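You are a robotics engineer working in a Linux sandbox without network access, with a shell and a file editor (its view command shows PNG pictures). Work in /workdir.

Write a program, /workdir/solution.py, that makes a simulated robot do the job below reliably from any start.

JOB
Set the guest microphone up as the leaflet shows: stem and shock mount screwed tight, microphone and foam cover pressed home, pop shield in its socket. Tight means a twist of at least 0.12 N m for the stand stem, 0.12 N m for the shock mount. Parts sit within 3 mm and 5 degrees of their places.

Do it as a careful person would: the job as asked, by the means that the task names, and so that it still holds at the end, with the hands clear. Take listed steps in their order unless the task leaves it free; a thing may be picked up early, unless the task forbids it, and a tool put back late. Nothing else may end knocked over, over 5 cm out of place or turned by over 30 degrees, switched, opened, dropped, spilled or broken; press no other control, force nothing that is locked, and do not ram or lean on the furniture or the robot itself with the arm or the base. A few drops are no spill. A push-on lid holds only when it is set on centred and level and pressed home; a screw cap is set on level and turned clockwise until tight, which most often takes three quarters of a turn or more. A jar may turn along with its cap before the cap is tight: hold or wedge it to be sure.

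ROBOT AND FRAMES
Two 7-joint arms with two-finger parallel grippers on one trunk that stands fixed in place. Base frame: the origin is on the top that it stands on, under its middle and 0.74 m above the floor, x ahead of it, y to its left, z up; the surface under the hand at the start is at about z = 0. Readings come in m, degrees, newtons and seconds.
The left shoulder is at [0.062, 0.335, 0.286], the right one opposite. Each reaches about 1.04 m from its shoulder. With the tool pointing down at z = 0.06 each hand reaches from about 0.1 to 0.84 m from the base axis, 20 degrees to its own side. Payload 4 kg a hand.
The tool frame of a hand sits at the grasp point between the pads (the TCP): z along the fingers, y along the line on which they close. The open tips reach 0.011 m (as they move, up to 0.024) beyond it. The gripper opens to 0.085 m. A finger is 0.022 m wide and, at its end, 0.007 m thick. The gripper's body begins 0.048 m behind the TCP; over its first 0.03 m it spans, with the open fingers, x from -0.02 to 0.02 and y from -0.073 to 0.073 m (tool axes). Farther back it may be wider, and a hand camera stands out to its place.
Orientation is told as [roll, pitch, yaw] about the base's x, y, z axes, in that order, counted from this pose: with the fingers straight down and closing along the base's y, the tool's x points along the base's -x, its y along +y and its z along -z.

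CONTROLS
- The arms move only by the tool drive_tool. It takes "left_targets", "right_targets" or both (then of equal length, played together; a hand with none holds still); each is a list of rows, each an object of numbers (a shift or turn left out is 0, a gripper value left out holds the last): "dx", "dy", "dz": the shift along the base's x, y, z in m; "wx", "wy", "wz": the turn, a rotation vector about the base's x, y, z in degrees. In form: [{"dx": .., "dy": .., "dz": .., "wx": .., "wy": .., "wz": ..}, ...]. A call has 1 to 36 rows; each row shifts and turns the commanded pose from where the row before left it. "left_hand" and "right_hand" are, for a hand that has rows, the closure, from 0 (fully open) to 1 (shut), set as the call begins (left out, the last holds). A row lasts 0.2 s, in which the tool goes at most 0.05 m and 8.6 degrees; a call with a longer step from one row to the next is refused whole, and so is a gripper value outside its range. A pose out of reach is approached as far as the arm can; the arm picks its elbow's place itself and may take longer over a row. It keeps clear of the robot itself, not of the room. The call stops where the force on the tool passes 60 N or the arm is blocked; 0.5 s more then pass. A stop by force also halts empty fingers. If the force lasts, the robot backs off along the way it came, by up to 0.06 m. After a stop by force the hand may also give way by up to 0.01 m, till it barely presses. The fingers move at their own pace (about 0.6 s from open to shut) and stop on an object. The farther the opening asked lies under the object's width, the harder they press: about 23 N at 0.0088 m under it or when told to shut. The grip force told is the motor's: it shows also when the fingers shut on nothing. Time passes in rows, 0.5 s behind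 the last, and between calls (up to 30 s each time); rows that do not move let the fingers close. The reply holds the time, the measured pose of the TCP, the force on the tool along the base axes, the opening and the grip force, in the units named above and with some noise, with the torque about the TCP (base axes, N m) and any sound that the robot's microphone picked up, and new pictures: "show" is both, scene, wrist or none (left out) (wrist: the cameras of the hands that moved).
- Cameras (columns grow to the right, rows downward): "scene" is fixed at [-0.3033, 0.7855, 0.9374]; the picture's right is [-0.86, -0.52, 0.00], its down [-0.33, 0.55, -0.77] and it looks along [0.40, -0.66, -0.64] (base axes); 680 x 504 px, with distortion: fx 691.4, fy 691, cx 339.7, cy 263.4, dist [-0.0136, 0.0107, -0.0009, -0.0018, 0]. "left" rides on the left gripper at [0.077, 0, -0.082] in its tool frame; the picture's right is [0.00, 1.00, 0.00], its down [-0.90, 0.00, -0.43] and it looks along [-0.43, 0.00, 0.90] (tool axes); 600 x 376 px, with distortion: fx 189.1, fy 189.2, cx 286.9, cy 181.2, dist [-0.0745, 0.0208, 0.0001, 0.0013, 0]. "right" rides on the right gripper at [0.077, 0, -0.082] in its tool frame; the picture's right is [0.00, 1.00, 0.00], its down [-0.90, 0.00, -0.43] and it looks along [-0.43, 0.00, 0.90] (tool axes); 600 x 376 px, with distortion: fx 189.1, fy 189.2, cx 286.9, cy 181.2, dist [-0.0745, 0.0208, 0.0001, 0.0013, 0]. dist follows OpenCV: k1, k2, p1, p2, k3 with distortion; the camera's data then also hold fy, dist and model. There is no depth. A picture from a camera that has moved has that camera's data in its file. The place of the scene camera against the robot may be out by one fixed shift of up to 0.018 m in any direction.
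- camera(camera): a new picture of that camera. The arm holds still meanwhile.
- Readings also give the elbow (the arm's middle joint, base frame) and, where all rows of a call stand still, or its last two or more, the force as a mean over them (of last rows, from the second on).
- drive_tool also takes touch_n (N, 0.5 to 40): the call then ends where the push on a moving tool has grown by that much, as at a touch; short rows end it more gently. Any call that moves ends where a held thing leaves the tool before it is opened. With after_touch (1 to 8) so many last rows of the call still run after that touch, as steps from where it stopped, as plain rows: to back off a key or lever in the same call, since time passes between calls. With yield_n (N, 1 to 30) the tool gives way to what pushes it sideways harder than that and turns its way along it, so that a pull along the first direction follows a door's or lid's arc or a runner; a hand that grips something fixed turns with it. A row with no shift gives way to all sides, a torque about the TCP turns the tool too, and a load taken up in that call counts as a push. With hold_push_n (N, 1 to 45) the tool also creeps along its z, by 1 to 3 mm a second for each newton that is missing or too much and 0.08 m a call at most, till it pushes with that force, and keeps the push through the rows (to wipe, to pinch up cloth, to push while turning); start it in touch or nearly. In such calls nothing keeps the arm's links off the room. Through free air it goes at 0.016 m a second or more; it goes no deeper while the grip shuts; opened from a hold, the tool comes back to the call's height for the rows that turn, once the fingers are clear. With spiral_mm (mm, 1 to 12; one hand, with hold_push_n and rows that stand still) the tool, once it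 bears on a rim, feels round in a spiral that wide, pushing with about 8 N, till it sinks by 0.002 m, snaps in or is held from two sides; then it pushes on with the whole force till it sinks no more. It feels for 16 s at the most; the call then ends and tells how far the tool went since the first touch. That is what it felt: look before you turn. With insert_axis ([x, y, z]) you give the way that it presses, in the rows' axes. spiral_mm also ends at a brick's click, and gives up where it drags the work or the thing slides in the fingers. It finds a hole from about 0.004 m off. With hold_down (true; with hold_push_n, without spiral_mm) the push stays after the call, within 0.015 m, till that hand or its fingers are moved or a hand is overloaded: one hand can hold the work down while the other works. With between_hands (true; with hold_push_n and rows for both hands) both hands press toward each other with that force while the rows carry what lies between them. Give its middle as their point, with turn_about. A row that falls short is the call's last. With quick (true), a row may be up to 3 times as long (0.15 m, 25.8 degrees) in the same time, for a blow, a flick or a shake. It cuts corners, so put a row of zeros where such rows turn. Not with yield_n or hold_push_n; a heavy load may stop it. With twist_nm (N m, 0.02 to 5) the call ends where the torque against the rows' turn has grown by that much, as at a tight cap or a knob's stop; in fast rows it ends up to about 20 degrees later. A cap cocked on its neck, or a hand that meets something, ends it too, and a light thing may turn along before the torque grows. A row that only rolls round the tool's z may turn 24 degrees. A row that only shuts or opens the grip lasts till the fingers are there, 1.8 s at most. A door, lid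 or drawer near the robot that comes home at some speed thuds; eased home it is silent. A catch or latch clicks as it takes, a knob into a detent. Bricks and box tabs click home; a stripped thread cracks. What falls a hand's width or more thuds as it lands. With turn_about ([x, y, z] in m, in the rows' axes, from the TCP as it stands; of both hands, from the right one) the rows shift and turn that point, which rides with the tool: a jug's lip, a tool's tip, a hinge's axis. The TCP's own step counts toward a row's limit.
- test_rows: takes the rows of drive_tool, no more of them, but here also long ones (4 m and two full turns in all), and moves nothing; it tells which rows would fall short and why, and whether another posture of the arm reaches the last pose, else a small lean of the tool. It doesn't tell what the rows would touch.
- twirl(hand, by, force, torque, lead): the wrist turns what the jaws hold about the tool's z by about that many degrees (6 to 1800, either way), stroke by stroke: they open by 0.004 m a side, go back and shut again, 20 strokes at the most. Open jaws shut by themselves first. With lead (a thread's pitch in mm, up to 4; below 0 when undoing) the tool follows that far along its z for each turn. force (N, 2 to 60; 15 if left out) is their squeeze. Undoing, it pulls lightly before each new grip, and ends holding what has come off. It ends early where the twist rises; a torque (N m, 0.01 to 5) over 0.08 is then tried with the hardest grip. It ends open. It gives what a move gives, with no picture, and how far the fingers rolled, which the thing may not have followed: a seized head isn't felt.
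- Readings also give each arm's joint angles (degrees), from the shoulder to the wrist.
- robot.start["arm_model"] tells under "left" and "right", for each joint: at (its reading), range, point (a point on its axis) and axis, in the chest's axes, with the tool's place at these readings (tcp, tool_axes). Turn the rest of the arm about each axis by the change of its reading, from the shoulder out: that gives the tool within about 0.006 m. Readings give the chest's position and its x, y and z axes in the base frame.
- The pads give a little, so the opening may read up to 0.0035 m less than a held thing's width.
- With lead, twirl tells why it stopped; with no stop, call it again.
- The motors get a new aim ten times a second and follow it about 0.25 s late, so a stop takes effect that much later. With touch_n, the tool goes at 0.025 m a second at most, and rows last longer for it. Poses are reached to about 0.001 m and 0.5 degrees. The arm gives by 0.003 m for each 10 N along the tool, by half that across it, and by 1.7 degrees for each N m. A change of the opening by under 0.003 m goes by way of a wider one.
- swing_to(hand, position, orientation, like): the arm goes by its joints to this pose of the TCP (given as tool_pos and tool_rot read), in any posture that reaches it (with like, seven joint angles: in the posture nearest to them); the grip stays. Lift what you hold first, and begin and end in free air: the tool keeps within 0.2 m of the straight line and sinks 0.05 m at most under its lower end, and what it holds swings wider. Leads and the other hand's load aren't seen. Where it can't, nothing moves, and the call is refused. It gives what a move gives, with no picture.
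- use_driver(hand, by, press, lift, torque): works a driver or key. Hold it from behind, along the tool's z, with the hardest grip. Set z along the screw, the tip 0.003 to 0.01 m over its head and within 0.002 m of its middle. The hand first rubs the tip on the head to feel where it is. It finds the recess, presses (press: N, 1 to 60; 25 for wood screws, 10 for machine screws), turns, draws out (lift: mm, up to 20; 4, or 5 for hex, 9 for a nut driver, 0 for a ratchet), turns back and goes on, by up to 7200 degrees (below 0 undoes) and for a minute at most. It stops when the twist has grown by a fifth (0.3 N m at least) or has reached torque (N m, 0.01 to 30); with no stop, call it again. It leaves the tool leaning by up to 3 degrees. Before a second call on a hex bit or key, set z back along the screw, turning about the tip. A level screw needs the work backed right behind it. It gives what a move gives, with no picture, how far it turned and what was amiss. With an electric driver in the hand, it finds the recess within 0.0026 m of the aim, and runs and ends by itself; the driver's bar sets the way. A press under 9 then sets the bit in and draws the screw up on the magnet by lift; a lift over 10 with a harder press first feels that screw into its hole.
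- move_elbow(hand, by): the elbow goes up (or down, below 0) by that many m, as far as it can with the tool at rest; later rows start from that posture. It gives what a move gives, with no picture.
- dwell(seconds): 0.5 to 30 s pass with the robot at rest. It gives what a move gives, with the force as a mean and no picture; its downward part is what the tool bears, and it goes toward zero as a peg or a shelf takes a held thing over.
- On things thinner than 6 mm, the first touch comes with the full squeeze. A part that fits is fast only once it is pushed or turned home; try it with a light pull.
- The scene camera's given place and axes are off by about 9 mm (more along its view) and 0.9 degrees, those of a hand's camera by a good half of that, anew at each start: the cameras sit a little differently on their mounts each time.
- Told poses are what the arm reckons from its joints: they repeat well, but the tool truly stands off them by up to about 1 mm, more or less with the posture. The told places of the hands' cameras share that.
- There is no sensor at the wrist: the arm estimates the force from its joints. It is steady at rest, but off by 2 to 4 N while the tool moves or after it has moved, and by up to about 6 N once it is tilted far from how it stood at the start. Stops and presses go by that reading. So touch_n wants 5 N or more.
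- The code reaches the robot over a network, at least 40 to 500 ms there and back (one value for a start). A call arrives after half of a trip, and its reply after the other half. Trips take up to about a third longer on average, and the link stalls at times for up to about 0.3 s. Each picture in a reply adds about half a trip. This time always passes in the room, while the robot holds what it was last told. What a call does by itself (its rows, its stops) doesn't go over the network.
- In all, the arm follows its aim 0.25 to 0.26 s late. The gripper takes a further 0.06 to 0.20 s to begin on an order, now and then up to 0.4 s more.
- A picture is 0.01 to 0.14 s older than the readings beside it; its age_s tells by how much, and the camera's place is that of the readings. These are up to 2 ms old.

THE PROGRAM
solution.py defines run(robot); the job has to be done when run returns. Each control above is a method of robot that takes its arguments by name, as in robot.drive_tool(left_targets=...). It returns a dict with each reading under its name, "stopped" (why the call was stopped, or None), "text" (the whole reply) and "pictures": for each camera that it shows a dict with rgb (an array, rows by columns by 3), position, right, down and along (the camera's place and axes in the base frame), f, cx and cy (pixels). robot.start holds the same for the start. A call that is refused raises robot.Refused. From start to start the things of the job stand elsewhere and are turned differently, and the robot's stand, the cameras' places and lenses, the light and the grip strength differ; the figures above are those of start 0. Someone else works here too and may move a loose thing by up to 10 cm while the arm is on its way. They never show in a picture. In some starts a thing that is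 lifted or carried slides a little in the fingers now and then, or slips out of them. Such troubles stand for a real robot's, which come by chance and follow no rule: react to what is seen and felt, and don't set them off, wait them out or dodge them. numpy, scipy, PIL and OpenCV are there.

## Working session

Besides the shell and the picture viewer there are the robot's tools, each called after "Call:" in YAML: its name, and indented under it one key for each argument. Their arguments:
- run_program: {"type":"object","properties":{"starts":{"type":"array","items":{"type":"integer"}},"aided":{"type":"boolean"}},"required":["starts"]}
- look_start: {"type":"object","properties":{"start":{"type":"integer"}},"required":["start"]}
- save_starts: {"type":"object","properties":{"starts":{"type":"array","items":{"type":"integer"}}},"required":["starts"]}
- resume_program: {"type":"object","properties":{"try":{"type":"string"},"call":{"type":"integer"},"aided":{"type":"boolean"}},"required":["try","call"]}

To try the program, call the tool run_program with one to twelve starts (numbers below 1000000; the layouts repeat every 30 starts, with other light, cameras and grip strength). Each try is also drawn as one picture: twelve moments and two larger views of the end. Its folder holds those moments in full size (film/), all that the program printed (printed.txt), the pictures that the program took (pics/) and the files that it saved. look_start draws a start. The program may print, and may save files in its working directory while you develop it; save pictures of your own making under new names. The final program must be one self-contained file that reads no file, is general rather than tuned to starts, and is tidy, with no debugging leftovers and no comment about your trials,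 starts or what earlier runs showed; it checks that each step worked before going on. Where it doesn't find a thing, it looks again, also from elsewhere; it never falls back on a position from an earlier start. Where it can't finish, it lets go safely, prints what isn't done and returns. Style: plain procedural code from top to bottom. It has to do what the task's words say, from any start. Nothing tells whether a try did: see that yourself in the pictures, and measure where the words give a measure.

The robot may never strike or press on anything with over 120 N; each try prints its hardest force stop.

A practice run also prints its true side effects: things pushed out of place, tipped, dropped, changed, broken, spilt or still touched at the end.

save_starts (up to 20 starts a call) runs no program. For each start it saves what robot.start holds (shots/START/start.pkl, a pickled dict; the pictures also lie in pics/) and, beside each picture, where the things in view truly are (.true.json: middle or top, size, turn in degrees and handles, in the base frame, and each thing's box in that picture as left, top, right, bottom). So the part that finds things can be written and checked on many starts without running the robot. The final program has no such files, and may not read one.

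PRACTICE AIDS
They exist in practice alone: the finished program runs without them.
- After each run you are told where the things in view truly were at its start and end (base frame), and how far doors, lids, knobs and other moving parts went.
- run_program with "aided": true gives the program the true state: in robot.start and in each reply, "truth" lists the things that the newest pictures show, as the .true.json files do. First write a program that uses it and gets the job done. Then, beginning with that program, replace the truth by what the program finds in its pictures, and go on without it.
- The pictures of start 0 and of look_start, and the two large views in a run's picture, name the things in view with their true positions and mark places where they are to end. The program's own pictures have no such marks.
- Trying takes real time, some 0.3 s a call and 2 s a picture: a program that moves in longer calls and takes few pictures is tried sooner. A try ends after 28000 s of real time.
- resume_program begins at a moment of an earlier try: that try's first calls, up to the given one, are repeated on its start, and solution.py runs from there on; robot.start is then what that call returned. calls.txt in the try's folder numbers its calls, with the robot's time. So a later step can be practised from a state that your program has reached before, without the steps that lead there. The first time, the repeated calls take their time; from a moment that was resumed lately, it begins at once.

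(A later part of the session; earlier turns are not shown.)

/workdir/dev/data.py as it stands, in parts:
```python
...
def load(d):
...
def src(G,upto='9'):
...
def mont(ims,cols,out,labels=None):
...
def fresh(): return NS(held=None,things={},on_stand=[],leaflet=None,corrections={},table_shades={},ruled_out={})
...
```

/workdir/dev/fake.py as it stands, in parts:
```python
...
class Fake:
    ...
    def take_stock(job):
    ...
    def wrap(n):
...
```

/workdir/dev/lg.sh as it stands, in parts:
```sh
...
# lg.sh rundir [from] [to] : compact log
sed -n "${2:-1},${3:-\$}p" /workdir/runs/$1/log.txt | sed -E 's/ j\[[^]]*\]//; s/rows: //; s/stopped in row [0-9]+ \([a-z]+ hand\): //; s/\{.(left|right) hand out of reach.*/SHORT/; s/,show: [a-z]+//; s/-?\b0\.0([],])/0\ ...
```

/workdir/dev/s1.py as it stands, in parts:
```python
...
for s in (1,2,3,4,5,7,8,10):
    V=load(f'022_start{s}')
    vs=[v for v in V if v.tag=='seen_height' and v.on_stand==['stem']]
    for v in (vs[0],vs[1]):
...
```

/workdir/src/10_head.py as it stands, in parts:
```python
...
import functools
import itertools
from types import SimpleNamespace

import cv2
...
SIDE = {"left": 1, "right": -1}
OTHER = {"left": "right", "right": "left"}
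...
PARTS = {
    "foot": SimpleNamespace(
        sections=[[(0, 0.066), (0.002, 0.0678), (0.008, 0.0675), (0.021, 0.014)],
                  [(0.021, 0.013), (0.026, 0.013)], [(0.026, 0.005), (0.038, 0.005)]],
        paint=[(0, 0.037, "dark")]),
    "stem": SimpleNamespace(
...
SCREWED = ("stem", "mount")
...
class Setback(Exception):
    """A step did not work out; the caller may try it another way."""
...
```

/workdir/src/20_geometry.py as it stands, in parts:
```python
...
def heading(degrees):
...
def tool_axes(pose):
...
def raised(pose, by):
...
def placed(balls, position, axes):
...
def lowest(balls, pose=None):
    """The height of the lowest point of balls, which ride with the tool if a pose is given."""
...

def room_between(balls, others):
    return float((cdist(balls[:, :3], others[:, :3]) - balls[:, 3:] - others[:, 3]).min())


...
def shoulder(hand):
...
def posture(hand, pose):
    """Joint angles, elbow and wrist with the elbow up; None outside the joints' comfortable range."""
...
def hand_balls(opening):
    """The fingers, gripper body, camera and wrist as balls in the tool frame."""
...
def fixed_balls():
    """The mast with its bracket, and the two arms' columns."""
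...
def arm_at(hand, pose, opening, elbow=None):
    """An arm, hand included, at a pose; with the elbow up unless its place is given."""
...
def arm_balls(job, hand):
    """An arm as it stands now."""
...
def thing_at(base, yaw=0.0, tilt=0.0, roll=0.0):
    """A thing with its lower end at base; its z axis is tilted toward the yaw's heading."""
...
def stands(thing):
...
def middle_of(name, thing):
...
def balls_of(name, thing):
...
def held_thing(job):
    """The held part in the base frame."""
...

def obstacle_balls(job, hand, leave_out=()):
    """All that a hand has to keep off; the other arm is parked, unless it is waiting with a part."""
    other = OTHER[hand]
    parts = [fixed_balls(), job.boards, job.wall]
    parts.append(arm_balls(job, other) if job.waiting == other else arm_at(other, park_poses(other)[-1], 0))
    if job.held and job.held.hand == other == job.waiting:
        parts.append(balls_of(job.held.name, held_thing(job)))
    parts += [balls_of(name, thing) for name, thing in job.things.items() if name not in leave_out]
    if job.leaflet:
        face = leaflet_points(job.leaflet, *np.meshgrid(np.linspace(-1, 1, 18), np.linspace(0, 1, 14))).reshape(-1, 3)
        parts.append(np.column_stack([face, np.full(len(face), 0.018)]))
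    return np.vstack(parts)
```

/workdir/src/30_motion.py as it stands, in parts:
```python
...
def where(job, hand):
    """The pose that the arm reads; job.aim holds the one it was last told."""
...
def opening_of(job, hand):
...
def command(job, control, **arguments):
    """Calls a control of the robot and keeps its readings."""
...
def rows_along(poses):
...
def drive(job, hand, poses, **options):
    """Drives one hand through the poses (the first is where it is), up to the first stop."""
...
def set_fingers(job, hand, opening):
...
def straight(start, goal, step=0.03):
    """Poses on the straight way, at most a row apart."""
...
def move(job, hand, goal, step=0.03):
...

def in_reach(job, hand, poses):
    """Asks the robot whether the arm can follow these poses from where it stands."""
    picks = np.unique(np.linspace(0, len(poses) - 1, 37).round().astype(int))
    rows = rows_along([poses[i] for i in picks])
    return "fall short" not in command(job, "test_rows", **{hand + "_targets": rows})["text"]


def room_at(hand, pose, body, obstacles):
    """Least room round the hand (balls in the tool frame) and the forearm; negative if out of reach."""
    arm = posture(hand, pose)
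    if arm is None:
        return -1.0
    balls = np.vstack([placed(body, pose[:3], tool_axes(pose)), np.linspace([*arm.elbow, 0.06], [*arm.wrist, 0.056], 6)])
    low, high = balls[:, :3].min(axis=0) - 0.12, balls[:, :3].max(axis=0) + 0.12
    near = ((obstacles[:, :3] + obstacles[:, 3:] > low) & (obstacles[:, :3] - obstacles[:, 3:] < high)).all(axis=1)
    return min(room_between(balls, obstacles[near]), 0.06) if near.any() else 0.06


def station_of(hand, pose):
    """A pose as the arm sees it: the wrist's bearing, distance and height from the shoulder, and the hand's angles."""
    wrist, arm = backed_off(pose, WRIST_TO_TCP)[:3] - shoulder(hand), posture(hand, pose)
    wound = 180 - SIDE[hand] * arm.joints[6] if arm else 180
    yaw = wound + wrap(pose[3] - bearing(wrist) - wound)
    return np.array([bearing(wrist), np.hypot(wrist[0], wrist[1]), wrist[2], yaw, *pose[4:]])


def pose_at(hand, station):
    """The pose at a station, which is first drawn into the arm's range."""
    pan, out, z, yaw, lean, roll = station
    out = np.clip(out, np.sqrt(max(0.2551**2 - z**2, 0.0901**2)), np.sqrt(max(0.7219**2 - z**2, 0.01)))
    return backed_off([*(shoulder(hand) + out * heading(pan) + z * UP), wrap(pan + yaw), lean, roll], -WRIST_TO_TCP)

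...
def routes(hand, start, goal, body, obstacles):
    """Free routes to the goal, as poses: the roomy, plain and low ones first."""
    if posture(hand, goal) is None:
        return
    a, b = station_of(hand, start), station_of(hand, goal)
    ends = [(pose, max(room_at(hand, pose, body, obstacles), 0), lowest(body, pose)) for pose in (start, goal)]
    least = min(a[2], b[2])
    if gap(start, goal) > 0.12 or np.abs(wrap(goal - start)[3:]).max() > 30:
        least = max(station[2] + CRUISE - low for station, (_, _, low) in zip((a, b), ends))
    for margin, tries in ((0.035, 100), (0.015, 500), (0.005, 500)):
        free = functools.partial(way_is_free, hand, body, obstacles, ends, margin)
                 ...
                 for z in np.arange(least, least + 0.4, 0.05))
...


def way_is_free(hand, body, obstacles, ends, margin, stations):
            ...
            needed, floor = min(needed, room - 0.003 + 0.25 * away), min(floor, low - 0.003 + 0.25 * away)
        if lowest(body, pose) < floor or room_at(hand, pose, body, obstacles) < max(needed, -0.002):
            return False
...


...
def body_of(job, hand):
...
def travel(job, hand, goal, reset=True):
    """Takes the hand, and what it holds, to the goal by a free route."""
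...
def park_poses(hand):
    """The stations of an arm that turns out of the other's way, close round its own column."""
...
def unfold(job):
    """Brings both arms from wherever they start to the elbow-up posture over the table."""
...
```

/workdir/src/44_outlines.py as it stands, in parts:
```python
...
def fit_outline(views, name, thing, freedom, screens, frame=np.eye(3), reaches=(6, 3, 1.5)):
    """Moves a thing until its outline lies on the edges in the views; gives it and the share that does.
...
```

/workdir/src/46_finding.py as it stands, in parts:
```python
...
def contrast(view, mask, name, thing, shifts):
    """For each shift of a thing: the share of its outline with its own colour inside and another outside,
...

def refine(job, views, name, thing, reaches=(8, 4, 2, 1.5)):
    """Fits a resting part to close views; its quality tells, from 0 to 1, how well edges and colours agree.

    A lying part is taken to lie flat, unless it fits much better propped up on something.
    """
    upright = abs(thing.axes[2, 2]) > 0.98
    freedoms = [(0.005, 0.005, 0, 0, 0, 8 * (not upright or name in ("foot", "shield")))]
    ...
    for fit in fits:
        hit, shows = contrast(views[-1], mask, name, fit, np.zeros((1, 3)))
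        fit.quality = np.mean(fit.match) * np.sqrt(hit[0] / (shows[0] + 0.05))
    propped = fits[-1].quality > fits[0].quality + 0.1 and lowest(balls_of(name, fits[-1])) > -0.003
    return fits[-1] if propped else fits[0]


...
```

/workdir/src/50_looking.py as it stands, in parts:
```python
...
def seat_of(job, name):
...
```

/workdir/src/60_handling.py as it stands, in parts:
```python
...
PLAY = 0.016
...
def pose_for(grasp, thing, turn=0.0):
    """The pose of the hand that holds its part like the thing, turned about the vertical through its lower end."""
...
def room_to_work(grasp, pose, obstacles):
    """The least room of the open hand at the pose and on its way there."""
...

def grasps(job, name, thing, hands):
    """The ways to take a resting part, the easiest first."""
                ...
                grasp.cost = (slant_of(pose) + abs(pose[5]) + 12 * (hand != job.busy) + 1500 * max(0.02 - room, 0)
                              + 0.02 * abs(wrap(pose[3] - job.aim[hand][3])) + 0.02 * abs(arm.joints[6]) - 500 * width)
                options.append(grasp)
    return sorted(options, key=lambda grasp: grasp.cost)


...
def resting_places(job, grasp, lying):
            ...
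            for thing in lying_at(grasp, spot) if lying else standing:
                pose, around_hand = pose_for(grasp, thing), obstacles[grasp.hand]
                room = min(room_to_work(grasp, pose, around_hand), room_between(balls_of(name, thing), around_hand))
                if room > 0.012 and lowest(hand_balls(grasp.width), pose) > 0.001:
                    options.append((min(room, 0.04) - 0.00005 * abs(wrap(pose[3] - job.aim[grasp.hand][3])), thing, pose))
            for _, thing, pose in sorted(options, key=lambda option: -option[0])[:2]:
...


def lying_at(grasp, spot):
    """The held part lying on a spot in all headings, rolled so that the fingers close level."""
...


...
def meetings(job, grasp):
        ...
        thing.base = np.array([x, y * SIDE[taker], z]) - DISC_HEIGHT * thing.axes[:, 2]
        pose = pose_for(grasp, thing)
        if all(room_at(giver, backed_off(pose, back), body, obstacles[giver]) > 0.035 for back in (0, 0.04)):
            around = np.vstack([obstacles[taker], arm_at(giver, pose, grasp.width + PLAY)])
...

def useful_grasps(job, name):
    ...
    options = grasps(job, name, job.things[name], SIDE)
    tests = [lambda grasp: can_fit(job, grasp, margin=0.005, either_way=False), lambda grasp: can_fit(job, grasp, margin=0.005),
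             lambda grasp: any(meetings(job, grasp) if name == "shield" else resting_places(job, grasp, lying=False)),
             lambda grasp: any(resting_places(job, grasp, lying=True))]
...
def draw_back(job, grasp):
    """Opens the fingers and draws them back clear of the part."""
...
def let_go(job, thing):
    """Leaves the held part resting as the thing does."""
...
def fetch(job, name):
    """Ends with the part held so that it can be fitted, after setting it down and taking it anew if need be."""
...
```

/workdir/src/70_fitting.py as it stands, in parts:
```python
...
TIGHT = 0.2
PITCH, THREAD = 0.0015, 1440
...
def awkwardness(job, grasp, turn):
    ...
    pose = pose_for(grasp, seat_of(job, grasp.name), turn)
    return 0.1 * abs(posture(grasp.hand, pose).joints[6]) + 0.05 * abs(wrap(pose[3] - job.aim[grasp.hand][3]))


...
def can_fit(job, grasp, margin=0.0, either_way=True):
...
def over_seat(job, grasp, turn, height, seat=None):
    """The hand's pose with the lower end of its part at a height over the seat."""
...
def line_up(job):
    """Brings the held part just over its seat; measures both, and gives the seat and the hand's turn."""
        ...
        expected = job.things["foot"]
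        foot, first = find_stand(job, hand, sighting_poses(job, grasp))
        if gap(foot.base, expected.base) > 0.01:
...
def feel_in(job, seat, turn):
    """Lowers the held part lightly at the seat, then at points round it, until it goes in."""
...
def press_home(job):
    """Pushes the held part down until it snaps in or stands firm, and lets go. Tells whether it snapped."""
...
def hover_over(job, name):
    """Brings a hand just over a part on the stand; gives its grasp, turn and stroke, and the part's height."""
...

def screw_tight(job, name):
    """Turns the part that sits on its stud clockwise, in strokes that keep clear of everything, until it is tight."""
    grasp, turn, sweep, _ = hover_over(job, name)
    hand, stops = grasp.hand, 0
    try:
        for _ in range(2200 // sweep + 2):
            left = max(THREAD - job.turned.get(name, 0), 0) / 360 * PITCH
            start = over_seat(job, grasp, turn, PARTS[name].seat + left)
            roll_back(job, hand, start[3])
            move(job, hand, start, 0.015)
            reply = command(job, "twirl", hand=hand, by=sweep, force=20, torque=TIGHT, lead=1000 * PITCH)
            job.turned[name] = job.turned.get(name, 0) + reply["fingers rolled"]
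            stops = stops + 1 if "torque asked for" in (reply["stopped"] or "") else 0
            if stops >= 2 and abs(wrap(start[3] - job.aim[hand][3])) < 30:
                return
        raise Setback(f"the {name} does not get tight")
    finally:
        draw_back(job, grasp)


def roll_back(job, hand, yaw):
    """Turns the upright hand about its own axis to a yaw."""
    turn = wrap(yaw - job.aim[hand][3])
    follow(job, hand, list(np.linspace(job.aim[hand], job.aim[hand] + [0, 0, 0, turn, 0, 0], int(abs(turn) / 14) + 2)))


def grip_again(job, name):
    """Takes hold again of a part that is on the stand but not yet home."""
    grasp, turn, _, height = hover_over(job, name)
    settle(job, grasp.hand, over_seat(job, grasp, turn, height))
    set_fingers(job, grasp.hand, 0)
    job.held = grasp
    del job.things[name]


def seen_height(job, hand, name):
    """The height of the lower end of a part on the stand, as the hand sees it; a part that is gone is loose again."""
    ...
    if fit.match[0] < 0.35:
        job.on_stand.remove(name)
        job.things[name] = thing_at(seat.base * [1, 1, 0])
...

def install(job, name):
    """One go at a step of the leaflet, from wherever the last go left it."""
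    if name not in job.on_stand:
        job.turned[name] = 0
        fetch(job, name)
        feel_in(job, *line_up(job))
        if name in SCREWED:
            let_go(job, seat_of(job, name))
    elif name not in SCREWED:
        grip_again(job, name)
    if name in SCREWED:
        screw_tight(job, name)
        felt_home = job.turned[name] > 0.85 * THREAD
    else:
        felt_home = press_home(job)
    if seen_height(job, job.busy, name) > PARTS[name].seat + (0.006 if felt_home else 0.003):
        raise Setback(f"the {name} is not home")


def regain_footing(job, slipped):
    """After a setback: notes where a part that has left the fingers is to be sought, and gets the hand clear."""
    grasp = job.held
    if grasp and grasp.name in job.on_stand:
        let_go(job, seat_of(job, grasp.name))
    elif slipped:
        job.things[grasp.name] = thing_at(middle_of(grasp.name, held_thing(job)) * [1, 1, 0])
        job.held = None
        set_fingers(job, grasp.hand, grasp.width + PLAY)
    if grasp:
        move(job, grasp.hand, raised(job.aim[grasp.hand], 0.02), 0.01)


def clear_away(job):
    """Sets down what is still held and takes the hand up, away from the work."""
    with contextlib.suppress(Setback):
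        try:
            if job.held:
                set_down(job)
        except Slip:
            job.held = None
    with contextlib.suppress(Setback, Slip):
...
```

```bash
cd /workdir/dev && cat > p2.py <<'EOF'
from data import *
G={}; src(G); g=NS(**G); np.set_printoptions(precision=3,suppress=True,linewidth=200)
body=g.hand_balls(0.01); hand='right'; o='left'
for out in (0.28,0.4):
  spot=g.shoulder(o)+out*g.heading(135); pk=np.array([*spot[:2],0.42,225,0,0]); print(np.round(g.posture(o,pk).joints))
  obs=np.vstack([g.fixed_balls(),g.arm_at(o,pk,0)])
  for p in ([0.035,0.2163,0.276,24.5,-15,0],[0.035,0.2163,0.24,24.5,-15,0]):
    p=np.array(p); arm=g.posture(hand,p)
    B=np.vstack([g.placed(body,p[:3],g.tool_axes(p)),np.linspace([*arm.elbow,0.06],[*arm.wrist,0.056],6)]); d=g.cdist(B[:,:3],obs[:,:3])-B[:,3:]-obs[:,3]
    for i in np.argsort(d.min(1))[:3]: print(d[i].min().round(3),i,len(body),B[i],obs[d[i].argmin()])
EOF
python p2.py; cd ..; n=$(grep -n 'slipped' runs/022_start12/log.txt | head -1 | cut -d: -f1); sed -n "$((n-6)),+42p" runs/022_start12/log.txt | sed -E 's/rows: //; s/,show: [a-z]+//; s/ M\[[^]]*\]//; s/\b0\.([0-9])/.\1/g' | cut -c1-250
```

```text
[-135.   -5.    0.   90.    0.   94.   90.]
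0.015 31 34 [0.004 0.252 0.326 0.019] [0.062 0.328 0.328 0.062]
0.021 32 34 [0.001 0.245 0.348 0.022] [0.065 0.325 0.37  0.062]
0.025 30 34 [0.022 0.229 0.299 0.015] [0.06  0.33  0.286 0.068]
0.009 31 34 [0.004 0.252 0.29  0.019] [0.06  0.33  0.286 0.068]
0.017 32 34 [0.001 0.245 0.312 0.022] [0.06  0.33  0.286 0.068]
0.027 30 34 [0.022 0.229 0.263 0.015] [0.06  0.33  0.286 0.068]
[-135.   12.    0.   72.    0.   96.   90.]
0.017 31 34 [0.004 0.252 0.326 0.019] [0.054 0.336 0.327 0.062]
0.024 32 34 [0.001 0.245 0.348 0.022] [0.054 0.336 0.327 0.062]
0.025 30 34 [0.022 0.229 0.299 0.015] [0.06  0.33  0.286 0.068]
0.009 31 34 [0.004 0.252 0.29  0.019] [0.06  0.33  0.286 0.068]
0.017 32 34 [0.001 0.245 0.312 0.022] [0.06  0.33  0.286 0.068]
0.027 30 34 [0.022 0.229 0.263 0.015] [0.06  0.33  0.286 0.068]
108 [355.4] drive r {(14,[.0,.0,-.0651,.0,.0,.0]),touch_n: 9} -> p[.2068,.2187,.0446] r[.2,-.2,-164.7] F[-1.2,.5,.8] o0.039 j[70,51,-10,78,10,52,-67]  
109 [357.1] drive r {(2,[.0,.0,.0,.0,.0,.0]),right_hand: 1.0} -> p[.2067,.2186,.0449] r[.2,-.2,-164.7] F[-1.7,-.8,.7] o0.0224 j[70,51,-10,78,10,52,-67]  
110 [359.1] drive r {(6,[.0,.0,.045,.0,.0,.0])} -> p[.2068,.2194,.0899] r[.1,-.2,-164.7] F[.8,-3.2,.4] o0.0224 j[69,48,-10,76,9,57,-66]  
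  = take stem held stem base[.0003,-.0,.0446] axis[-.003,.0,-1.0] mid[.2069,.2194,.0813] z0.0453 y-.0 t0.1 q-1.00 TRUE [.207,.22,.081] y6.0 t0 z0.045 cpu0.7
>> line_up
112 [364.8] drive r {(23,[-.0833,-.1275,.0226,-.1,.1,62.2])} -> p[.129,.103,.1364] r[.1,-.1,-107.5] F[.1,-.4,.6] o0.0 j[62,32,-27,102,18,51,-25] stopped in row 22 (right hand): the held thing left the tool; the commanded pose is now the measured one 
!! SETBACK in travel right : the stem slipped out of the fingers
> regain_footing
113 [366.6] drive r {(2,[.0,.0,.0,.0,.0,.0]),right_hand: .546} -> p[.129,.1032,.1363] r[.1,-.1,-107.6] F[.2,.3,.5] o0.0387 j[63,32,-27,102,18,51,-25]  
114 [367.8] drive r {(2,[.0,.0,.02,.0,.0,.0])} -> p[.1295,.1034,.1561] r[.1,.0,-107.6] F[-1.0,-.7,-.6] o0.0387 j[62,30,-28,100,17,54,-24]  
> install stem
>> fetch stem
>>> locate stem
116 [369.7] drive r {(3,[-.0259,-.0449,-.0394,.1,.1,-12.5])} -> p[.1037,.0583,.117] r[-.2,.1,-120.5] F[.0,.6,2.0] o0.0387 j[66,28,-23,112,16,42,-40]  
117 [371.2] move_ r {by: .4} -> p[.1036,.0584,.1165] r[-.3,.0,-120.5] F[-.2,-1.1,-.1] o0.0387 j[75,27,-11,113,7,41,-31]  {'right hand out of reach, approached as far as the arm can': 'row 1'}
118 [372.3] drive r {(1,[.0,.0,.0,.0,.0,.0])} -> p[.1037,.0584,.1165] r[-.3,.0,-120.5] F[-.7,-1.1,-.5] o0.0387 j[75,27,-11,113,7,41,-31]  
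  = recognise stem mid[.1646,.0796,.0241] z0.0283 y-60.9 t96.7 q0.58 TRUE [.167,.075,.017] y19.0 t105 z-.008 cpu0.9
120 [375.3] drive r {(3,[.0355,-.0235,-.0393,.0,.0,.0])} -> p[.1387,.0345,.0771] r[-.3,-.1,-120.5] F[.2,-.3,-.3] o0.0387 j[70,30,-10,118,8,32,-26]  
121 [376.3] drive r {(1,[.0,.0,.0,.0,.0,.0])} -> p[.1384,.0349,.0776] r[-.3,.0,-120.4] F[.0,-1.0,-.6] o0.0387 j[70,30,-10,118,9,32,-26]  
  = recognise stem mid[.169,.071,.0171] z0.0318 y-62.7 t114.1 q0.81 TRUE [.167,.075,.017] y19.0 t105 z-.008 cpu0.7
>>> take stem
122 [385.3] cpu7.6 drive r {(2,[.0,.0,.0,.0,.0,.0]),right_hand: .546} -> p[.1384,.0348,.0776] r[-.3,.0,-120.4] F[-.2,-1.4,-.9] o0.0387 j[70,30,-10,118,9,32,-26]  
124 [393.8] drive r {(36,[.0331,-.001,.146,4.4,31.2,-119.7])} -> p[.1724,.0338,.2237] r[-5.9,-37.9,121.8] F[-.9,-.7,.1] o0.0387 j[45,8,0,131,-60,42,-59]  
125 [396.3] drive r {(7,[.0101,.0036,-.1654,1.1,.4,-3.6])} -> p[.1823,.0374,.0576] r[-6.2,-38.8,118.5] F[.9,-.2,1.1] o0.0387 j[48,39,6,142,-115,43,7]  
126 [397.4] drive r {(1,[.0,.0,.0,.0,.0,.0])} -> p[.1822,.0375,.0581] r[-6.2,-38.8,118.5] F[2.1,-.5,.5] o0.0387 j[48,39,6,142,-115,43,7]  
127 [398.8] drive r {(1,[.0,-.0,-.0,-.0,-.0,.0])} -> p[.1821,.0374,.058] r[-6.2,-38.8,118.5] F[1.7,.2,.6] o0.0387 j[48,39,6,142,-115,43,7]  
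128 [401.7] drive r {(9,[-.009,.0265,-.034,.0,.0,.0]),touch_n: 9} -> p[.1732,.0624,.0264] r[-6.2,-38.8,118.5] F[2.5,-1.6,1.0] o0.0387 j[54,46,6,140,-124,46,11] stopped in row 9 (right hand): the force on the tool changed by as much as was asked; the 
129 [402.8] drive r {(1,[.0004,-.0012,.0015,.0,.0,.0])} -> p[.1741,.0602,.0278] r[-6.2,-38.8,118.5] F[.5,.1,.6] o0.0387 j[53,46,6,140,-123,46,11]  
130 [404.5] drive r {(2,[.0,.0,.0,.0,.0,.0]),right_hand: 1.0} -> p[.1741,.0603,.0279] r[-6.2,-38.8,118.5] F[.6,-1.4,.7] o0.0227 j[53,46,6,140,-123,46,11]  
131 [406.5] drive r {(6,[.0,.0,.045,.0,.0,.0])} -> p[.1741,.0601,.0728] r[-6.3,-38.8,118.5] F[.7,-1.0,-1.2] o0.0227 j[51,36,3,140,-115,39,1]  
  = take stem held stem base[-.0373,.0,.0249] axis[.967,-.0,-.255] mid[.17,.0713,.0622] z0.0769 y-63.3 t114.1 q-1.00 TRUE [.168,.076,.062] y16.0 t105 z0.037 cpu7.1
>>> set_down
132 [407.6] drive r {(1,[.0,.0,.0,.0,.0,.0])} -> p[.174,.06,.0725] r[-6.2,-38.8,118.5] F[.5,-.4,-.7] o0.0227 j[51,36,3,140,-115,39,1]  
  = fit_held True held stem base[-.0409,.0003,.0131] axis[.999,-.0,-.05] mid[.1696,.0701,.0668] z0.0880 y-61.9 t125.9 q-1.00 TRUE [.168,.076,.062] y16.0 t105 z0.037 cpu0.2
!! SETBACK in set_down : no way to do it within reach
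> regain_footing
133 [410.4] cpu1.2 drive r {(3,[.0,.0,.02,.0,.0,.0])} -> p[.1747,.0604,.0927] r[-6.3,-38.8,118.5] F[.0,-1.6,-.1] o0.0227 j[50,32,1,139,-110,36,-6]  
> install stem
>> fetch stem
>>> set_down
134 [411.4] drive r {(1,[.0,.0,.0,.0,.0,.0])} -> p[.1744,.0602,.0923] r[-6.2,-38.8,118.5] F[.8,-2.4,.1] o0.0227 j[50,32,1,139,-110,36,-6]  
  = fit_held True held stem base[-.0416,.0004,.0126] axis[.999,-.0,-.036] mid[.1697,.0707,.0871] z0.1086 y-61.8 t126.8 q-1.00 TRUE [.169,.076,.082] y16.0 t105 z0.057 cpu0.1
!! SETBACK in set_down : no way to do it within reach
```

```bash
cd /workdir/dev && cat > s2.py <<'EOF'
from data import *
G={}; src(G)
V=load('022_start12'); ims=[];lab=[]
for v in V:
    if v.call in (118,121,126,132):
        job=fresh(); job.corrections=v.corrections; job.table_shades=v.shades; G['develop'](job,v)
        ims.append(v.rgb); lab.append(v.call)
mont(ims,2,'/workdir/pics/a.png',lab)
EOF
python s2.py; grep -E '^ *12' ../layouts.txt | cut -c1-600
```

```text
(no output)
```

View /workdir/pics/a.png

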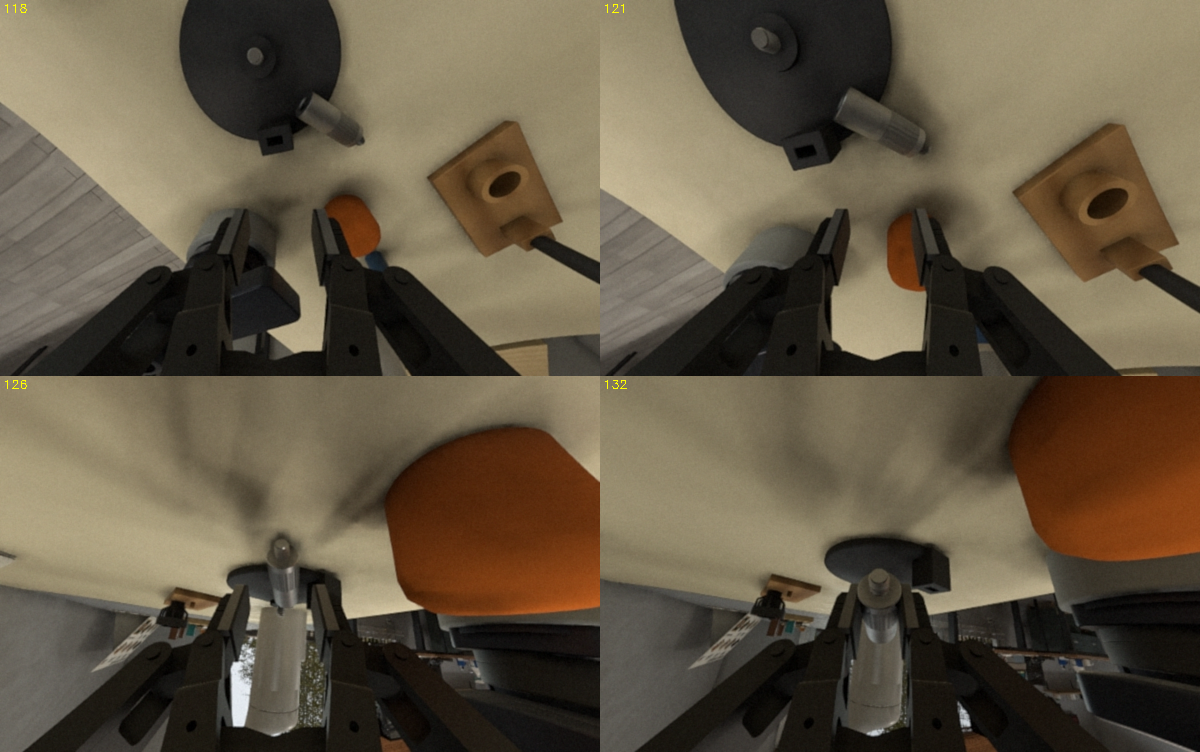

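```bash
cd /workdir && ls runs/022_start3 && for d in $(ls -d runs/022_* | sort -V); do echo -n "${d##*start}: "; grep -E "^> install (stem|mount|mic)|twirl" $d/log.txt | python3 -c "
import sys,re
t=0;o=[];cur=None
for l in sys.stdin:
    if l.startswith('>'):
        n=l.split()[2]
        if n!=cur: t=0;cur=n;k=0
        continue
    m=re.search(r\"'fingers rolled': ([-\d.]+)\",l); t+=float(m.group(1))
    if 'rose' in l and k<2: o.append(f'{cur[0]}{t:.0f}'); k+=1
print(*o)"; done; grep -h twirl runs/022_start3/log.txt | sed -n '8,10p' | cut -c200-700
```

```text
calls.txt
film
film.png
log.txt
pics
printed.txt
solution.py
stock.pkl
views.pkl
1: s1403 s1404 m1403 m1405
2: s1403 s1405
3: s1403 s1405 m1402 m1404
4: s1403 s1405
5: s1403 s1405 m1403 m1405
6: s1403 s1405 m1442 m1443
7: s1403 s1405 m1402 m1404
8: s1402 s1403 m1442 m1443
9: s1441 s1443 m1432 m1434
10: s1402 s1404 m1403 m1405
11: s1403 s1405 m1441 m1443
12: 
0.0, 'strokes': 2}
st rose to the torque asked for {'fingers rolled': 123.0, 'strokes': 3}
t rose to the torque asked for {'fingers rolled': 2.0, 'strokes': 2}
```

```bash
cd /workdir/dev && cat > s3.py <<'EOF'
from data import *
G={}; src(G); g=NS(**G)
def match(job,view,name):
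    seat, part = g.seat_of(job, name), g.PARTS[name]
    freedom = (0.0005, 0.0005, 0.004, 0, 0, 0) if name != "shield" else (0.001, 0.001, 0.004, 1, 1, 2)
    fits = [g.fit_outline([view], name, NS(base=seat.base + rise * g.UP, axes=seat.axes), freedom, np.zeros((0, 4))) for rise in np.arange(0, part.rim - part.seat + 0.002, 0.005)]
    fit = max(fits, key=lambda fit: fit.match[0] - 2 * abs(fit.base[2] - seat.base[2]))
    hit,shows=g.contrast(view,view.clear,name,fit,np.zeros((1,3)))
    return f"{fit.match[0]:.2f}/{hit[0]/(shows[0]+.05):.2f}/{1000*(fit.base[2]-part.seat):.0f}"
from collections import defaultdict
P=defaultdict(list);A=defaultdict(list); order=list(g.PARTS)[1:]
for s in range(1,13):
    V=load(f'022_start{s}'); seen=defaultdict(int)
    for v in V:
        if v.tag!='seen_height': continue
        n=v.on_stand[-1]; seen[n]+=1
        if seen[n]>2: continue
        job=fresh(); job.corrections=v.corrections; job.table_shades=v.shades; G['develop'](job,v); job.things={'foot':g.refine(job,[v],'foot',NS(**v.things['foot']))}
        P[n].append(match(job,v,n))
        if n!='shield' and seen[n]==1: m=order[order.index(n)+1]; A[m].append(match(job,v,m))
    v=[v for v in V if v.tag=='find_stand' and not v.held][3]; job=fresh(); job.corrections=V[-1].corrections; job.table_shades=v.shades; G['develop'](job,v); job.things={'foot':g.refine(job,[v],'foot',NS(**v.things['foot']))}; A['stem'].append(match(job,v,'stem'))
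for n in order: print(n,'present',*P[n]); print('   absent',*A[n])
EOF
python s3.py
```

```text
stem present 0.70/0.50/14 0.66/0.50/8 0.52/0.53/19 0.48/0.51/11 0.78/0.58/9 0.84/0.61/4 0.61/0.49/13 0.68/0.50/8 0.78/0.68/9 0.78/0.62/2 0.77/0.72/7 0.65/0.67/5 0.68/0.59/10 0.66/0.57/4 0.68/0.56/13 0.60/0.58/5 0.63/0.57/10 0.62/0.59/5 0.77/0.68/10 0.75/0.61/5 0.74/0.65/8 0.78/0.62/2
   absent 0.10/0.07/22 0.04/0.25/-1 0.12/0.30/16 0.17/0.27/12 0.07/0.15/15 0.05/0.20/-1 0.09/0.37/15 0.10/0.29/16 0.19/0.21/12 0.03/0.25/-4 0.03/0.19/0 0.03/0.28/-2
mount present 0.80/0.90/7 0.83/0.91/1 0.89/0.88/7 0.85/0.90/1 0.90/0.90/7 0.83/0.91/1 0.90/0.88/8 0.87/0.85/2 0.96/0.93/7 0.86/0.94/1 0.85/0.89/7 0.84/0.89/1 0.82/0.92/7 0.80/0.90/1 0.91/0.92/7 0.89/0.90/1 0.89/0.88/7 0.86/0.91/2
   absent 0.24/0.21/15 0.22/0.16/1 0.31/0.28/16 0.29/0.27/13 0.27/0.27/16 0.32/0.19/6 0.32/0.16/16 0.42/0.22/15 0.24/0.21/12 0.27/0.26/10 0.32/0.20/17
mic present 0.89/0.63/0 0.78/0.72/-0 0.99/0.73/2 1.00/0.81/2 0.82/0.66/0 0.78/0.70/0 0.83/0.53/-0 0.85/0.78/0 0.79/0.79/1
   absent 0.26/0.02/1 0.28/0.08/19 0.18/0.00/5 0.24/0.09/-2 0.20/0.13/4 0.24/0.14/-2 0.22/0.02/5 0.34/0.10/21 0.27/0.07/2
foam present 1.00/0.94/-0 1.00/0.95/0 1.00/0.95/0 1.00/0.95/1 1.00/0.95/0 1.00/0.95/0 1.00/0.95/-1 1.00/0.95/0 1.00/0.95/0
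   absent 0.30/0.00/-3 0.25/0.00/-7 0.27/0.00/21 0.16/0.00/11 0.31/0.00/11 0.33/0.00/19 0.31/0.00/20 0.25/0.00/19 0.28/0.06/17
shield present 0.98/0.93/-4 0.90/0.94/-4 0.92/0.84/-2 0.87/0.86/0 0.80/0.91/-3 0.97/0.94/0 0.91/0.92/-2 1.00/0.95/-2
   absent 0.48/0.00/6 0.14/0.14/-7 0.20/0.22/26 0.08/0.04/5 0.18/0.07/0 0.23/0.04/8 0.24/0.00/29 0.17/0.01/16 0.13/0.00/21
```

```bash
cd /workdir && python - <<'EOF'
import re
def sub(f,a,b,cnt=1):
    s=open(f).read(); assert s.count(a)>=1,(f,a); assert cnt!=1 or s.count(a)==1,(f,a); open(f,'w').write(s.replace(a,b))
sub('src/10_head.py','import itertools\n','import itertools\nimport re\n')
# --- robot's own berth
sub('src/20_geometry.py','''def obstacle_balls(job, hand, leave_out=()):
    """All that a hand has to keep off; the other arm is parked, unless it is waiting with a part."""
    other = OTHER[hand]
    parts = [fixed_balls(), job.boards, job.wall]
    parts.append(arm_balls(job, other) if job.waiting == other else arm_at(other, park_poses(other)[-1], 0))
    if job.held and job.held.hand == other == job.waiting:
''','''def robot_balls(job, hand):
    """The rest of the robot, as a hand meets it: the other arm is parked, unless it is waiting with a part."""
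    other = OTHER[hand]
    arm = arm_balls(job, other) if job.waiting == other else arm_at(other, park_poses(other)[-1], 0)
    return np.vstack([fixed_balls(), arm + [0, 0, 0, 0.01], *job.berths[hand]])


def obstacle_balls(job, hand, leave_out=()):
    """All that a hand has to keep off."""
    parts = [robot_balls(job, hand), job.boards, job.wall]
    if job.held and job.held.hand == OTHER[hand] == job.waiting:
''')
sub('src/20_geometry.py','''def room_between(balls, others):
    return float((cdist(balls[:, :3], others[:, :3]) - balls[:, 3:] - others[:, 3]).min())
''','''def rooms_between(balls, others):
    """For each of the balls, the room between it and the nearest of the others."""
    return (cdist(balls[:, :3], others[:, :3]) - balls[:, 3:] - others[:, 3]).min(axis=1)


def room_between(balls, others):
    return float(rooms_between(balls, others).min())
''')
sub('src/30_motion.py','''def in_reach(job, hand, poses):
    """Asks the robot whether the arm can follow these poses from where it stands."""
    picks = np.unique(np.linspace(0, len(poses) - 1, 37).round().astype(int))
    rows = rows_along([poses[i] for i in picks])
    return "fall short" not in command(job, "test_rows", **{hand + "_targets": rows})["text"]


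def room_at(hand, pose, body, obstacles):
    """Least room round the hand (balls in the tool frame) and the forearm; negative if out of reach."""
    arm = posture(hand, pose)
    if arm is None:
        return -1.0
    balls = np.vstack([placed(body, pose[:3], tool_axes(pose)), np.linspace([*arm.elbow, 0.06], [*arm.wrist, 0.056], 6)])
    low, high''','''def in_reach(job, hand, poses):
    """Asks the robot whether the arm can follow these poses from where it stands.

    Where the robot keeps a wider berth round itself than the plan did, later plans do so too.
    """
    poses = [poses[k] for k in np.unique(np.linspace(0, len(poses) - 1, 37).round().astype(int))]
    verdict = command(job, "test_rows", **{hand + "_targets": rows_along(poses)})["text"]
    too_close = re.search(r"row (\\d+): the arm would meet", verdict)
    balls = leading_balls(hand, poses[int(too_close[1])], hand_balls(opening_of(job, hand))) if too_close else None
    if balls is not None:
        robot = robot_balls(job, hand)
        rooms = rooms_between(robot, balls)
        if 0 < rooms.min() < 0.02:
            job.berths[hand].append(robot[rooms.argmin()] + [0, 0, 0, rooms.min() + 0.005])
    return "fall short" not in verdict


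def leading_balls(hand, pose, body):
    """The hand (balls in the tool frame) and the forearm at a pose; None if that is out of reach."""
    arm = posture(hand, pose)
    if arm is None:
        return None
    return np.vstack([placed(body, pose[:3], tool_axes(pose)), np.linspace([*arm.elbow, 0.06], [*arm.wrist, 0.056], 6)])


def room_at(hand, pose, body, obstacles):
    """Least room round the hand and the forearm; -1 if out of reach."""
    balls = leading_balls(hand, pose, body)
    if balls is None:
        return -1.0
    low, high''')
sub('src/30_motion.py','''    if posture(hand, goal) is None:
        return
    a, b = station_of(hand, start), station_of(hand, goal)
    ends = [(pose, max(room_at(hand, pose, body, obstacles), 0), lowest(body, pose)) for pose in (start, goal)]
''','''    if room_at(hand, goal, body, obstacles) < -0.002:
        return
    a, b = station_of(hand, start), station_of(hand, goal)
    ends = [(pose, room_at(hand, pose, body, obstacles) if posture(hand, pose) else 0, lowest(body, pose))
            for pose in (start, goal)]
''')
sub('src/30_motion.py','room_at(hand, pose, body, obstacles) < max(needed, -0.002):','room_at(hand, pose, body, obstacles) < needed:')
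# --- grasps
sub('src/60_handling.py','''                              + 0.02 * abs(wrap(pose[3] - job.aim[hand][3])) + 0.02 * abs(arm.joints[6]) - 500 * width)
''','''                              + 0.02 * abs(wrap(pose[3] - job.aim[hand][3])) + 0.02 * abs(arm.joints[6]) - 500 * width
                              + 10 * whim(job))
''')
sub('src/60_handling.py','''def grasps(job, name, thing, hands):''','''def whim(job):
    """A random addition to a choice's cost that grows with the setbacks, so that a failed choice is not just repeated."""
    return max(job.setbacks - 1, 0) * job.random.random()


def grasps(job, name, thing, hands):''')
sub('src/60_handling.py','''                pose, around_hand = pose_for(grasp, thing), obstacles[grasp.hand]
                room = min(room_to_work(grasp, pose, around_hand), room_between(balls_of(name, thing), around_hand))
                if room > 0.012 and lowest(hand_balls(grasp.width), pose) > 0.001:
''','''                pose, around_hand = release_pose(grasp, thing), obstacles[grasp.hand]
                room = min(room_to_work(grasp, pose, around_hand), room_between(balls_of(name, thing), around_hand))
                if room > 0.012 and pose[2] - pose_for(grasp, thing)[2] < (0.012 if lying else 0.001):
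''')
sub('src/60_handling.py','''def lying_at(grasp, spot):''','''def release_pose(grasp, thing):
    """The pose in which the held part rests like the thing, or is as near to it as the fingers can come."""
    pose = pose_for(grasp, thing)
    return raised(pose, max(0.001 - lowest(hand_balls(grasp.width), pose), 0))


def lying_at(grasp, spot):''')
sub('src/60_handling.py','''    pose = pose_for(grasp, thing)
    move(job, hand, raised(pose, 0.012), 0.01)''','''    pose = release_pose(grasp, thing)
    move(job, hand, raised(pose, 0.012), 0.01)''')
sub('src/60_handling.py','''    tests = [lambda grasp: can_fit(job, grasp, margin=0.005, either_way=False), lambda grasp: can_fit(job, grasp, margin=0.005),
''','''    tests = [lambda grasp: can_fit(job, grasp, margin=0.012, either_way=False),
             lambda grasp: can_fit(job, grasp, margin=0.005),
''')
# --- screwing, checks
s=open('src/70_fitting.py').read()
a=s.index('def screw_tight'); b=s.index('def roll_back')
s=s[:a]+'''def screw_tight(job, name):
    """Turns the part that sits on its stud clockwise, in strokes that keep clear of everything, until it is tight.

    A part that gets tight before the thread's end has gone on askew, and is turned back.
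    """
    grasp, turn, sweep, _ = hover_over(job, name)
    stops = 0
    try:
        for _ in range(2200 // sweep + 2):
            stops = stops + 1 if stroke(job, grasp, turn, sweep) else 0
            if stops >= 2 and job.turned > 0.85 * THREAD:
                return
            if stops >= 3:
                for _ in range(int(job.turned / sweep) + 2):
                    stroke(job, grasp, turn - sweep, -sweep)
                raise Setback(f"the {name} went on askew")
        raise Setback(f"the {name} does not get tight")
    finally:
        draw_back(job, grasp)


def stroke(job, grasp, turn, by):
    """Takes a new grip at a turn and turns the part on its stud by so much; tells whether that met the torque."""
    hand = grasp.hand
    start = over_seat(job, grasp, turn, PARTS[grasp.name].seat + max(THREAD - job.turned, 0) / 360 * PITCH)
    if opening_of(job, hand) < grasp.width + 0.005:
        set_fingers(job, hand, grasp.width + PLAY)
    roll_back(job, hand, start[3])
    move(job, hand, start, 0.015)
    reply = command(job, "twirl", hand=hand, by=by, force=20, torque=TIGHT if by > 0 else 2 * TIGHT,
                    lead=float(np.copysign(1000 * PITCH, by)))
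    job.turned = max(job.turned + np.copysign(reply["fingers rolled"], by), 0)
    return "torque asked for" in (reply["stopped"] or "")


'''+s[b:]
a=s.index('    fit = max(fits, key=lambda fit: fit.match[0] - 2'); b=s.index('        job.on_stand.remove(name)')
s=s[:a]+'''    fit = max(fits, key=lambda fit: fit.match[0] - 2 * abs(fit.base[2] - seat.base[2]))
    if quality_of(view, view.clear, name, fit) < 0.35:
'''+s[b:]
a=s.index('def install')
s=s[:a]+'''def install(job, name):
    """One go at a step of the leaflet, from wherever the last go left it."""
    if name not in job.on_stand:
        job.turned = 0
        fetch(job, name)
        feel_in(job, *line_up(job))
        if name in SCREWED:
            let_go(job, seat_of(job, name))
    elif name not in SCREWED:
        grip_again(job, name)
    if name in SCREWED:
        screw_tight(job, name)
    else:
        tolerance = 0.006 if press_home(job) else 0.003
        if seen_height(job, job.busy, name) > PARTS[name].seat + tolerance:
            raise Setback(f"the {name} is not home")


def regain_footing(job, slipped):
    """After a setback: notes where a part that has left the fingers is to be sought, and gets the hand clear."""
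    grasp = job.held
    if grasp and grasp.name in job.on_stand:
        let_go(job, seat_of(job, grasp.name))
    elif slipped:
        job.things[grasp.name] = thing_at(middle_of(grasp.name, held_thing(job)) * [1, 1, 0])
        job.held = None
        set_fingers(job, grasp.hand, grasp.width + PLAY)
    if grasp and room_at(grasp.hand, job.aim[grasp.hand], body_of(job, grasp.hand), obstacle_balls(job, grasp.hand)) < 0.015:
        move(job, grasp.hand, raised(job.aim[grasp.hand], 0.02), 0.01)


def lower_and_release(job):
    """Lets the held part down where it is, until it rests on something, and opens the hand."""
    grasp, pose = job.held, job.aim[job.held.hand]
    drive(job, grasp.hand, straight(pose, raised(pose, -lowest(body_of(job, grasp.hand), pose)), 0.004), touch_n=5)
    let_go(job, held_thing(job))


def clear_away(job):
    """Sets down what is still held and takes the hand up, away from the work."""
    for release in (set_down, lower_and_release):
        try:
            if job.held:
                release(job)
        except Slip:
            job.held = None
        except Setback:
            continue
    with contextlib.suppress(Setback, Slip):
        if job.busy:
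            travel(job, job.busy, park_poses(job.busy)[0])


def new_job(robot):
    """All that the program knows about the robot and the table."""
    job = SimpleNamespace(robot=robot, now=robot.start, heard="", busy=None, waiting=None, parked=set(), held=None,
                          berths={hand: [] for hand in SIDE}, corrections={}, table_shades={},
                          table=None, wood=None, leaflet=None, boards=np.zeros((0, 4)), wall=np.zeros((0, 4)),
                          things={}, ruled_out={}, shield_front=heading(0), on_stand=[], turned=0,
                          setbacks=0, random=np.random.default_rng(0))
    job.aim = {hand: where(job, hand) for hand in SIDE}
    return job


def run(robot):
    job = new_job(robot)
    to_do = list(PARTS)[1:]
    try:
        unfold(job)
        take_stock(job)
        while to_do:
            try:
                install(job, to_do[0])
                to_do, job.setbacks, job.berths = to_do[1:], 0, {hand: [] for hand in SIDE}
            except (Setback, Slip) as setback:
                job.setbacks += 1
                with contextlib.suppress(Setback, Slip):
                    regain_footing(job, isinstance(setback, Slip))
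                if job.setbacks == 10:
                    raise
    except (Setback, Slip) as setback:
        print(f"Not done: {', '.join(to_do)} ({setback}).")
    clear_away(job)
'''
s=s.replace('''    return 0.1 * abs(posture(grasp.hand, pose).joints[6]) + 0.05 * abs(wrap(pose[3] - job.aim[grasp.hand][3]))
''','''    return (0.1 * abs(posture(grasp.hand, pose).joints[6]) + 0.05 * abs(wrap(pose[3] - job.aim[grasp.hand][3]))
            + 10 * whim(job))
''')
open('src/70_fitting.py','w').write(s)
sub('src/46_finding.py','''        hit, shows = contrast(views[-1], mask, name, fit, np.zeros((1, 3)))
        fit.quality = np.mean(fit.match) * np.sqrt(hit[0] / (shows[0] + 0.05))
''','''        fit.quality = quality_of(views[-1], mask, name, fit)
''')
sub('src/46_finding.py','''def refine(job, views, name, thing, reaches=(8, 4, 2, 1.5)):
    """Fits a resting part to close views; its quality tells, from 0 to 1, how well edges and colours agree.

    A lying part is taken to lie flat, unless it fits much better propped up on something.
    """
''','''def quality_of(view, mask, name, fit):
    """From 0 to 1, how well the edges and colours in a view agree with a fitted part."""
    hit, shows = contrast(view, mask, name, fit, np.zeros((1, 3)))
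    return np.mean(fit.match) * np.sqrt(hit[0] / (shows[0] + 0.05))


def refine(job, views, name, thing, reaches=(8, 4, 2, 1.5)):
    """Fits a resting part to close views. A lying one is taken to lie flat, unless it fits much better propped up."""
''')
sub('src/70_fitting.py','name, fit) < 0.35','name, fit) < 0.27')
EOF
python dev/build.py final && python dev/lint.py | grep -v 'unused local'; dev/par.sh fake.py $(seq 0 29) | sort -n | sed 's/t://g' | cut -c1-200
```

```text
1895 lines
unused globals ['run']
long lines 14
0 t590 cpu3 stemR0 mountR0 micL15 foamL15 shieldR0
1 t574 cpu3 stemR0 mountR0 micL15 foamR0 shieldR0
2 t494 cpu3 stemR0 mountR0 micR0 foamR0 shieldR0
3 t551 cpu3 stemR0 mountR0 micL15 foamL0 shieldR0
4 t616 cpu3 stemL0 mountR0 micR0 foamL0 shieldR0
5 t560 cpu2 stemR45 mountR15 micR15 foamR0 shieldR0
6 t527 cpu3 stemR0 mountR15 micR47 foamR0 shieldR0
7 t556 cpu2 stemL15 mountL0 micL15 foamL0 shieldR0
8 t563 cpu2 stemR0 mountR0 micL15 foamL0 shieldR0
9 t706 cpu3 stemL15 mountL30 micR0 foamR0 shieldR15
10 t538 cpu2 stemL0 mountR0 micR0 foamR0 shieldL0
11 t599 cpu3 stemR0 mountR0 micL21 s micL0 foamL0 shieldR0
12 t535 cpu2 stemR0 mountR15 micL0 foamL0 shieldL0
13 t545 cpu2 stemL0 mountL0 micL15 foamR0 shieldR0
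14 t568 cpu3 stemR15 mountR0 micL0 foamL0 shieldR0
15 t706 cpu2 stemL15 mountL15 micL15 foamR15 shieldL0
16 t628 cpu3 stemR15 mountL0 micR0 foamL0 shieldR0
17 t579 cpu3 stemR15 mountL0 micL0 foamL15 shieldR0
18 t582 cpu3 stemR0 mountR0 micL30 foamL0 shieldR0
19 t514 cpu2 stemL0 mountL0 micL0 foamL15 shieldR0
20 t600 cpu3 stemL0 mountR15 micL30 foamL0 shieldR0
21 t562 cpu3 stemR0 mountR0 micL15 foamR0 shieldR0
22 t580 cpu3 stemL0 mountR0 micR0 foamR0 shieldL15
23 t593 cpu3 stemR0 mountL30 micL0 foamR0 shieldR0
24 t617 cpu3 stemL0 mountR0 micR0 foamL0 shieldR0
25 t588 cpu4 stemL0 mountL0 micR0 foamL0 shieldR0
26 t692 cpu27 stemR15 s stemR45 mountR15 s mountL52 micL0 foamL15 shieldR0
27 t516 cpu3 stemL0 mountL30 micL0 foamL15 shieldL0
28 t551 cpu3 stemR0 mountL15 micL0 foamL0 shieldL0
29 t552 cpu3 stemR0 mountR0 micL15 foamL0 shieldR0
```

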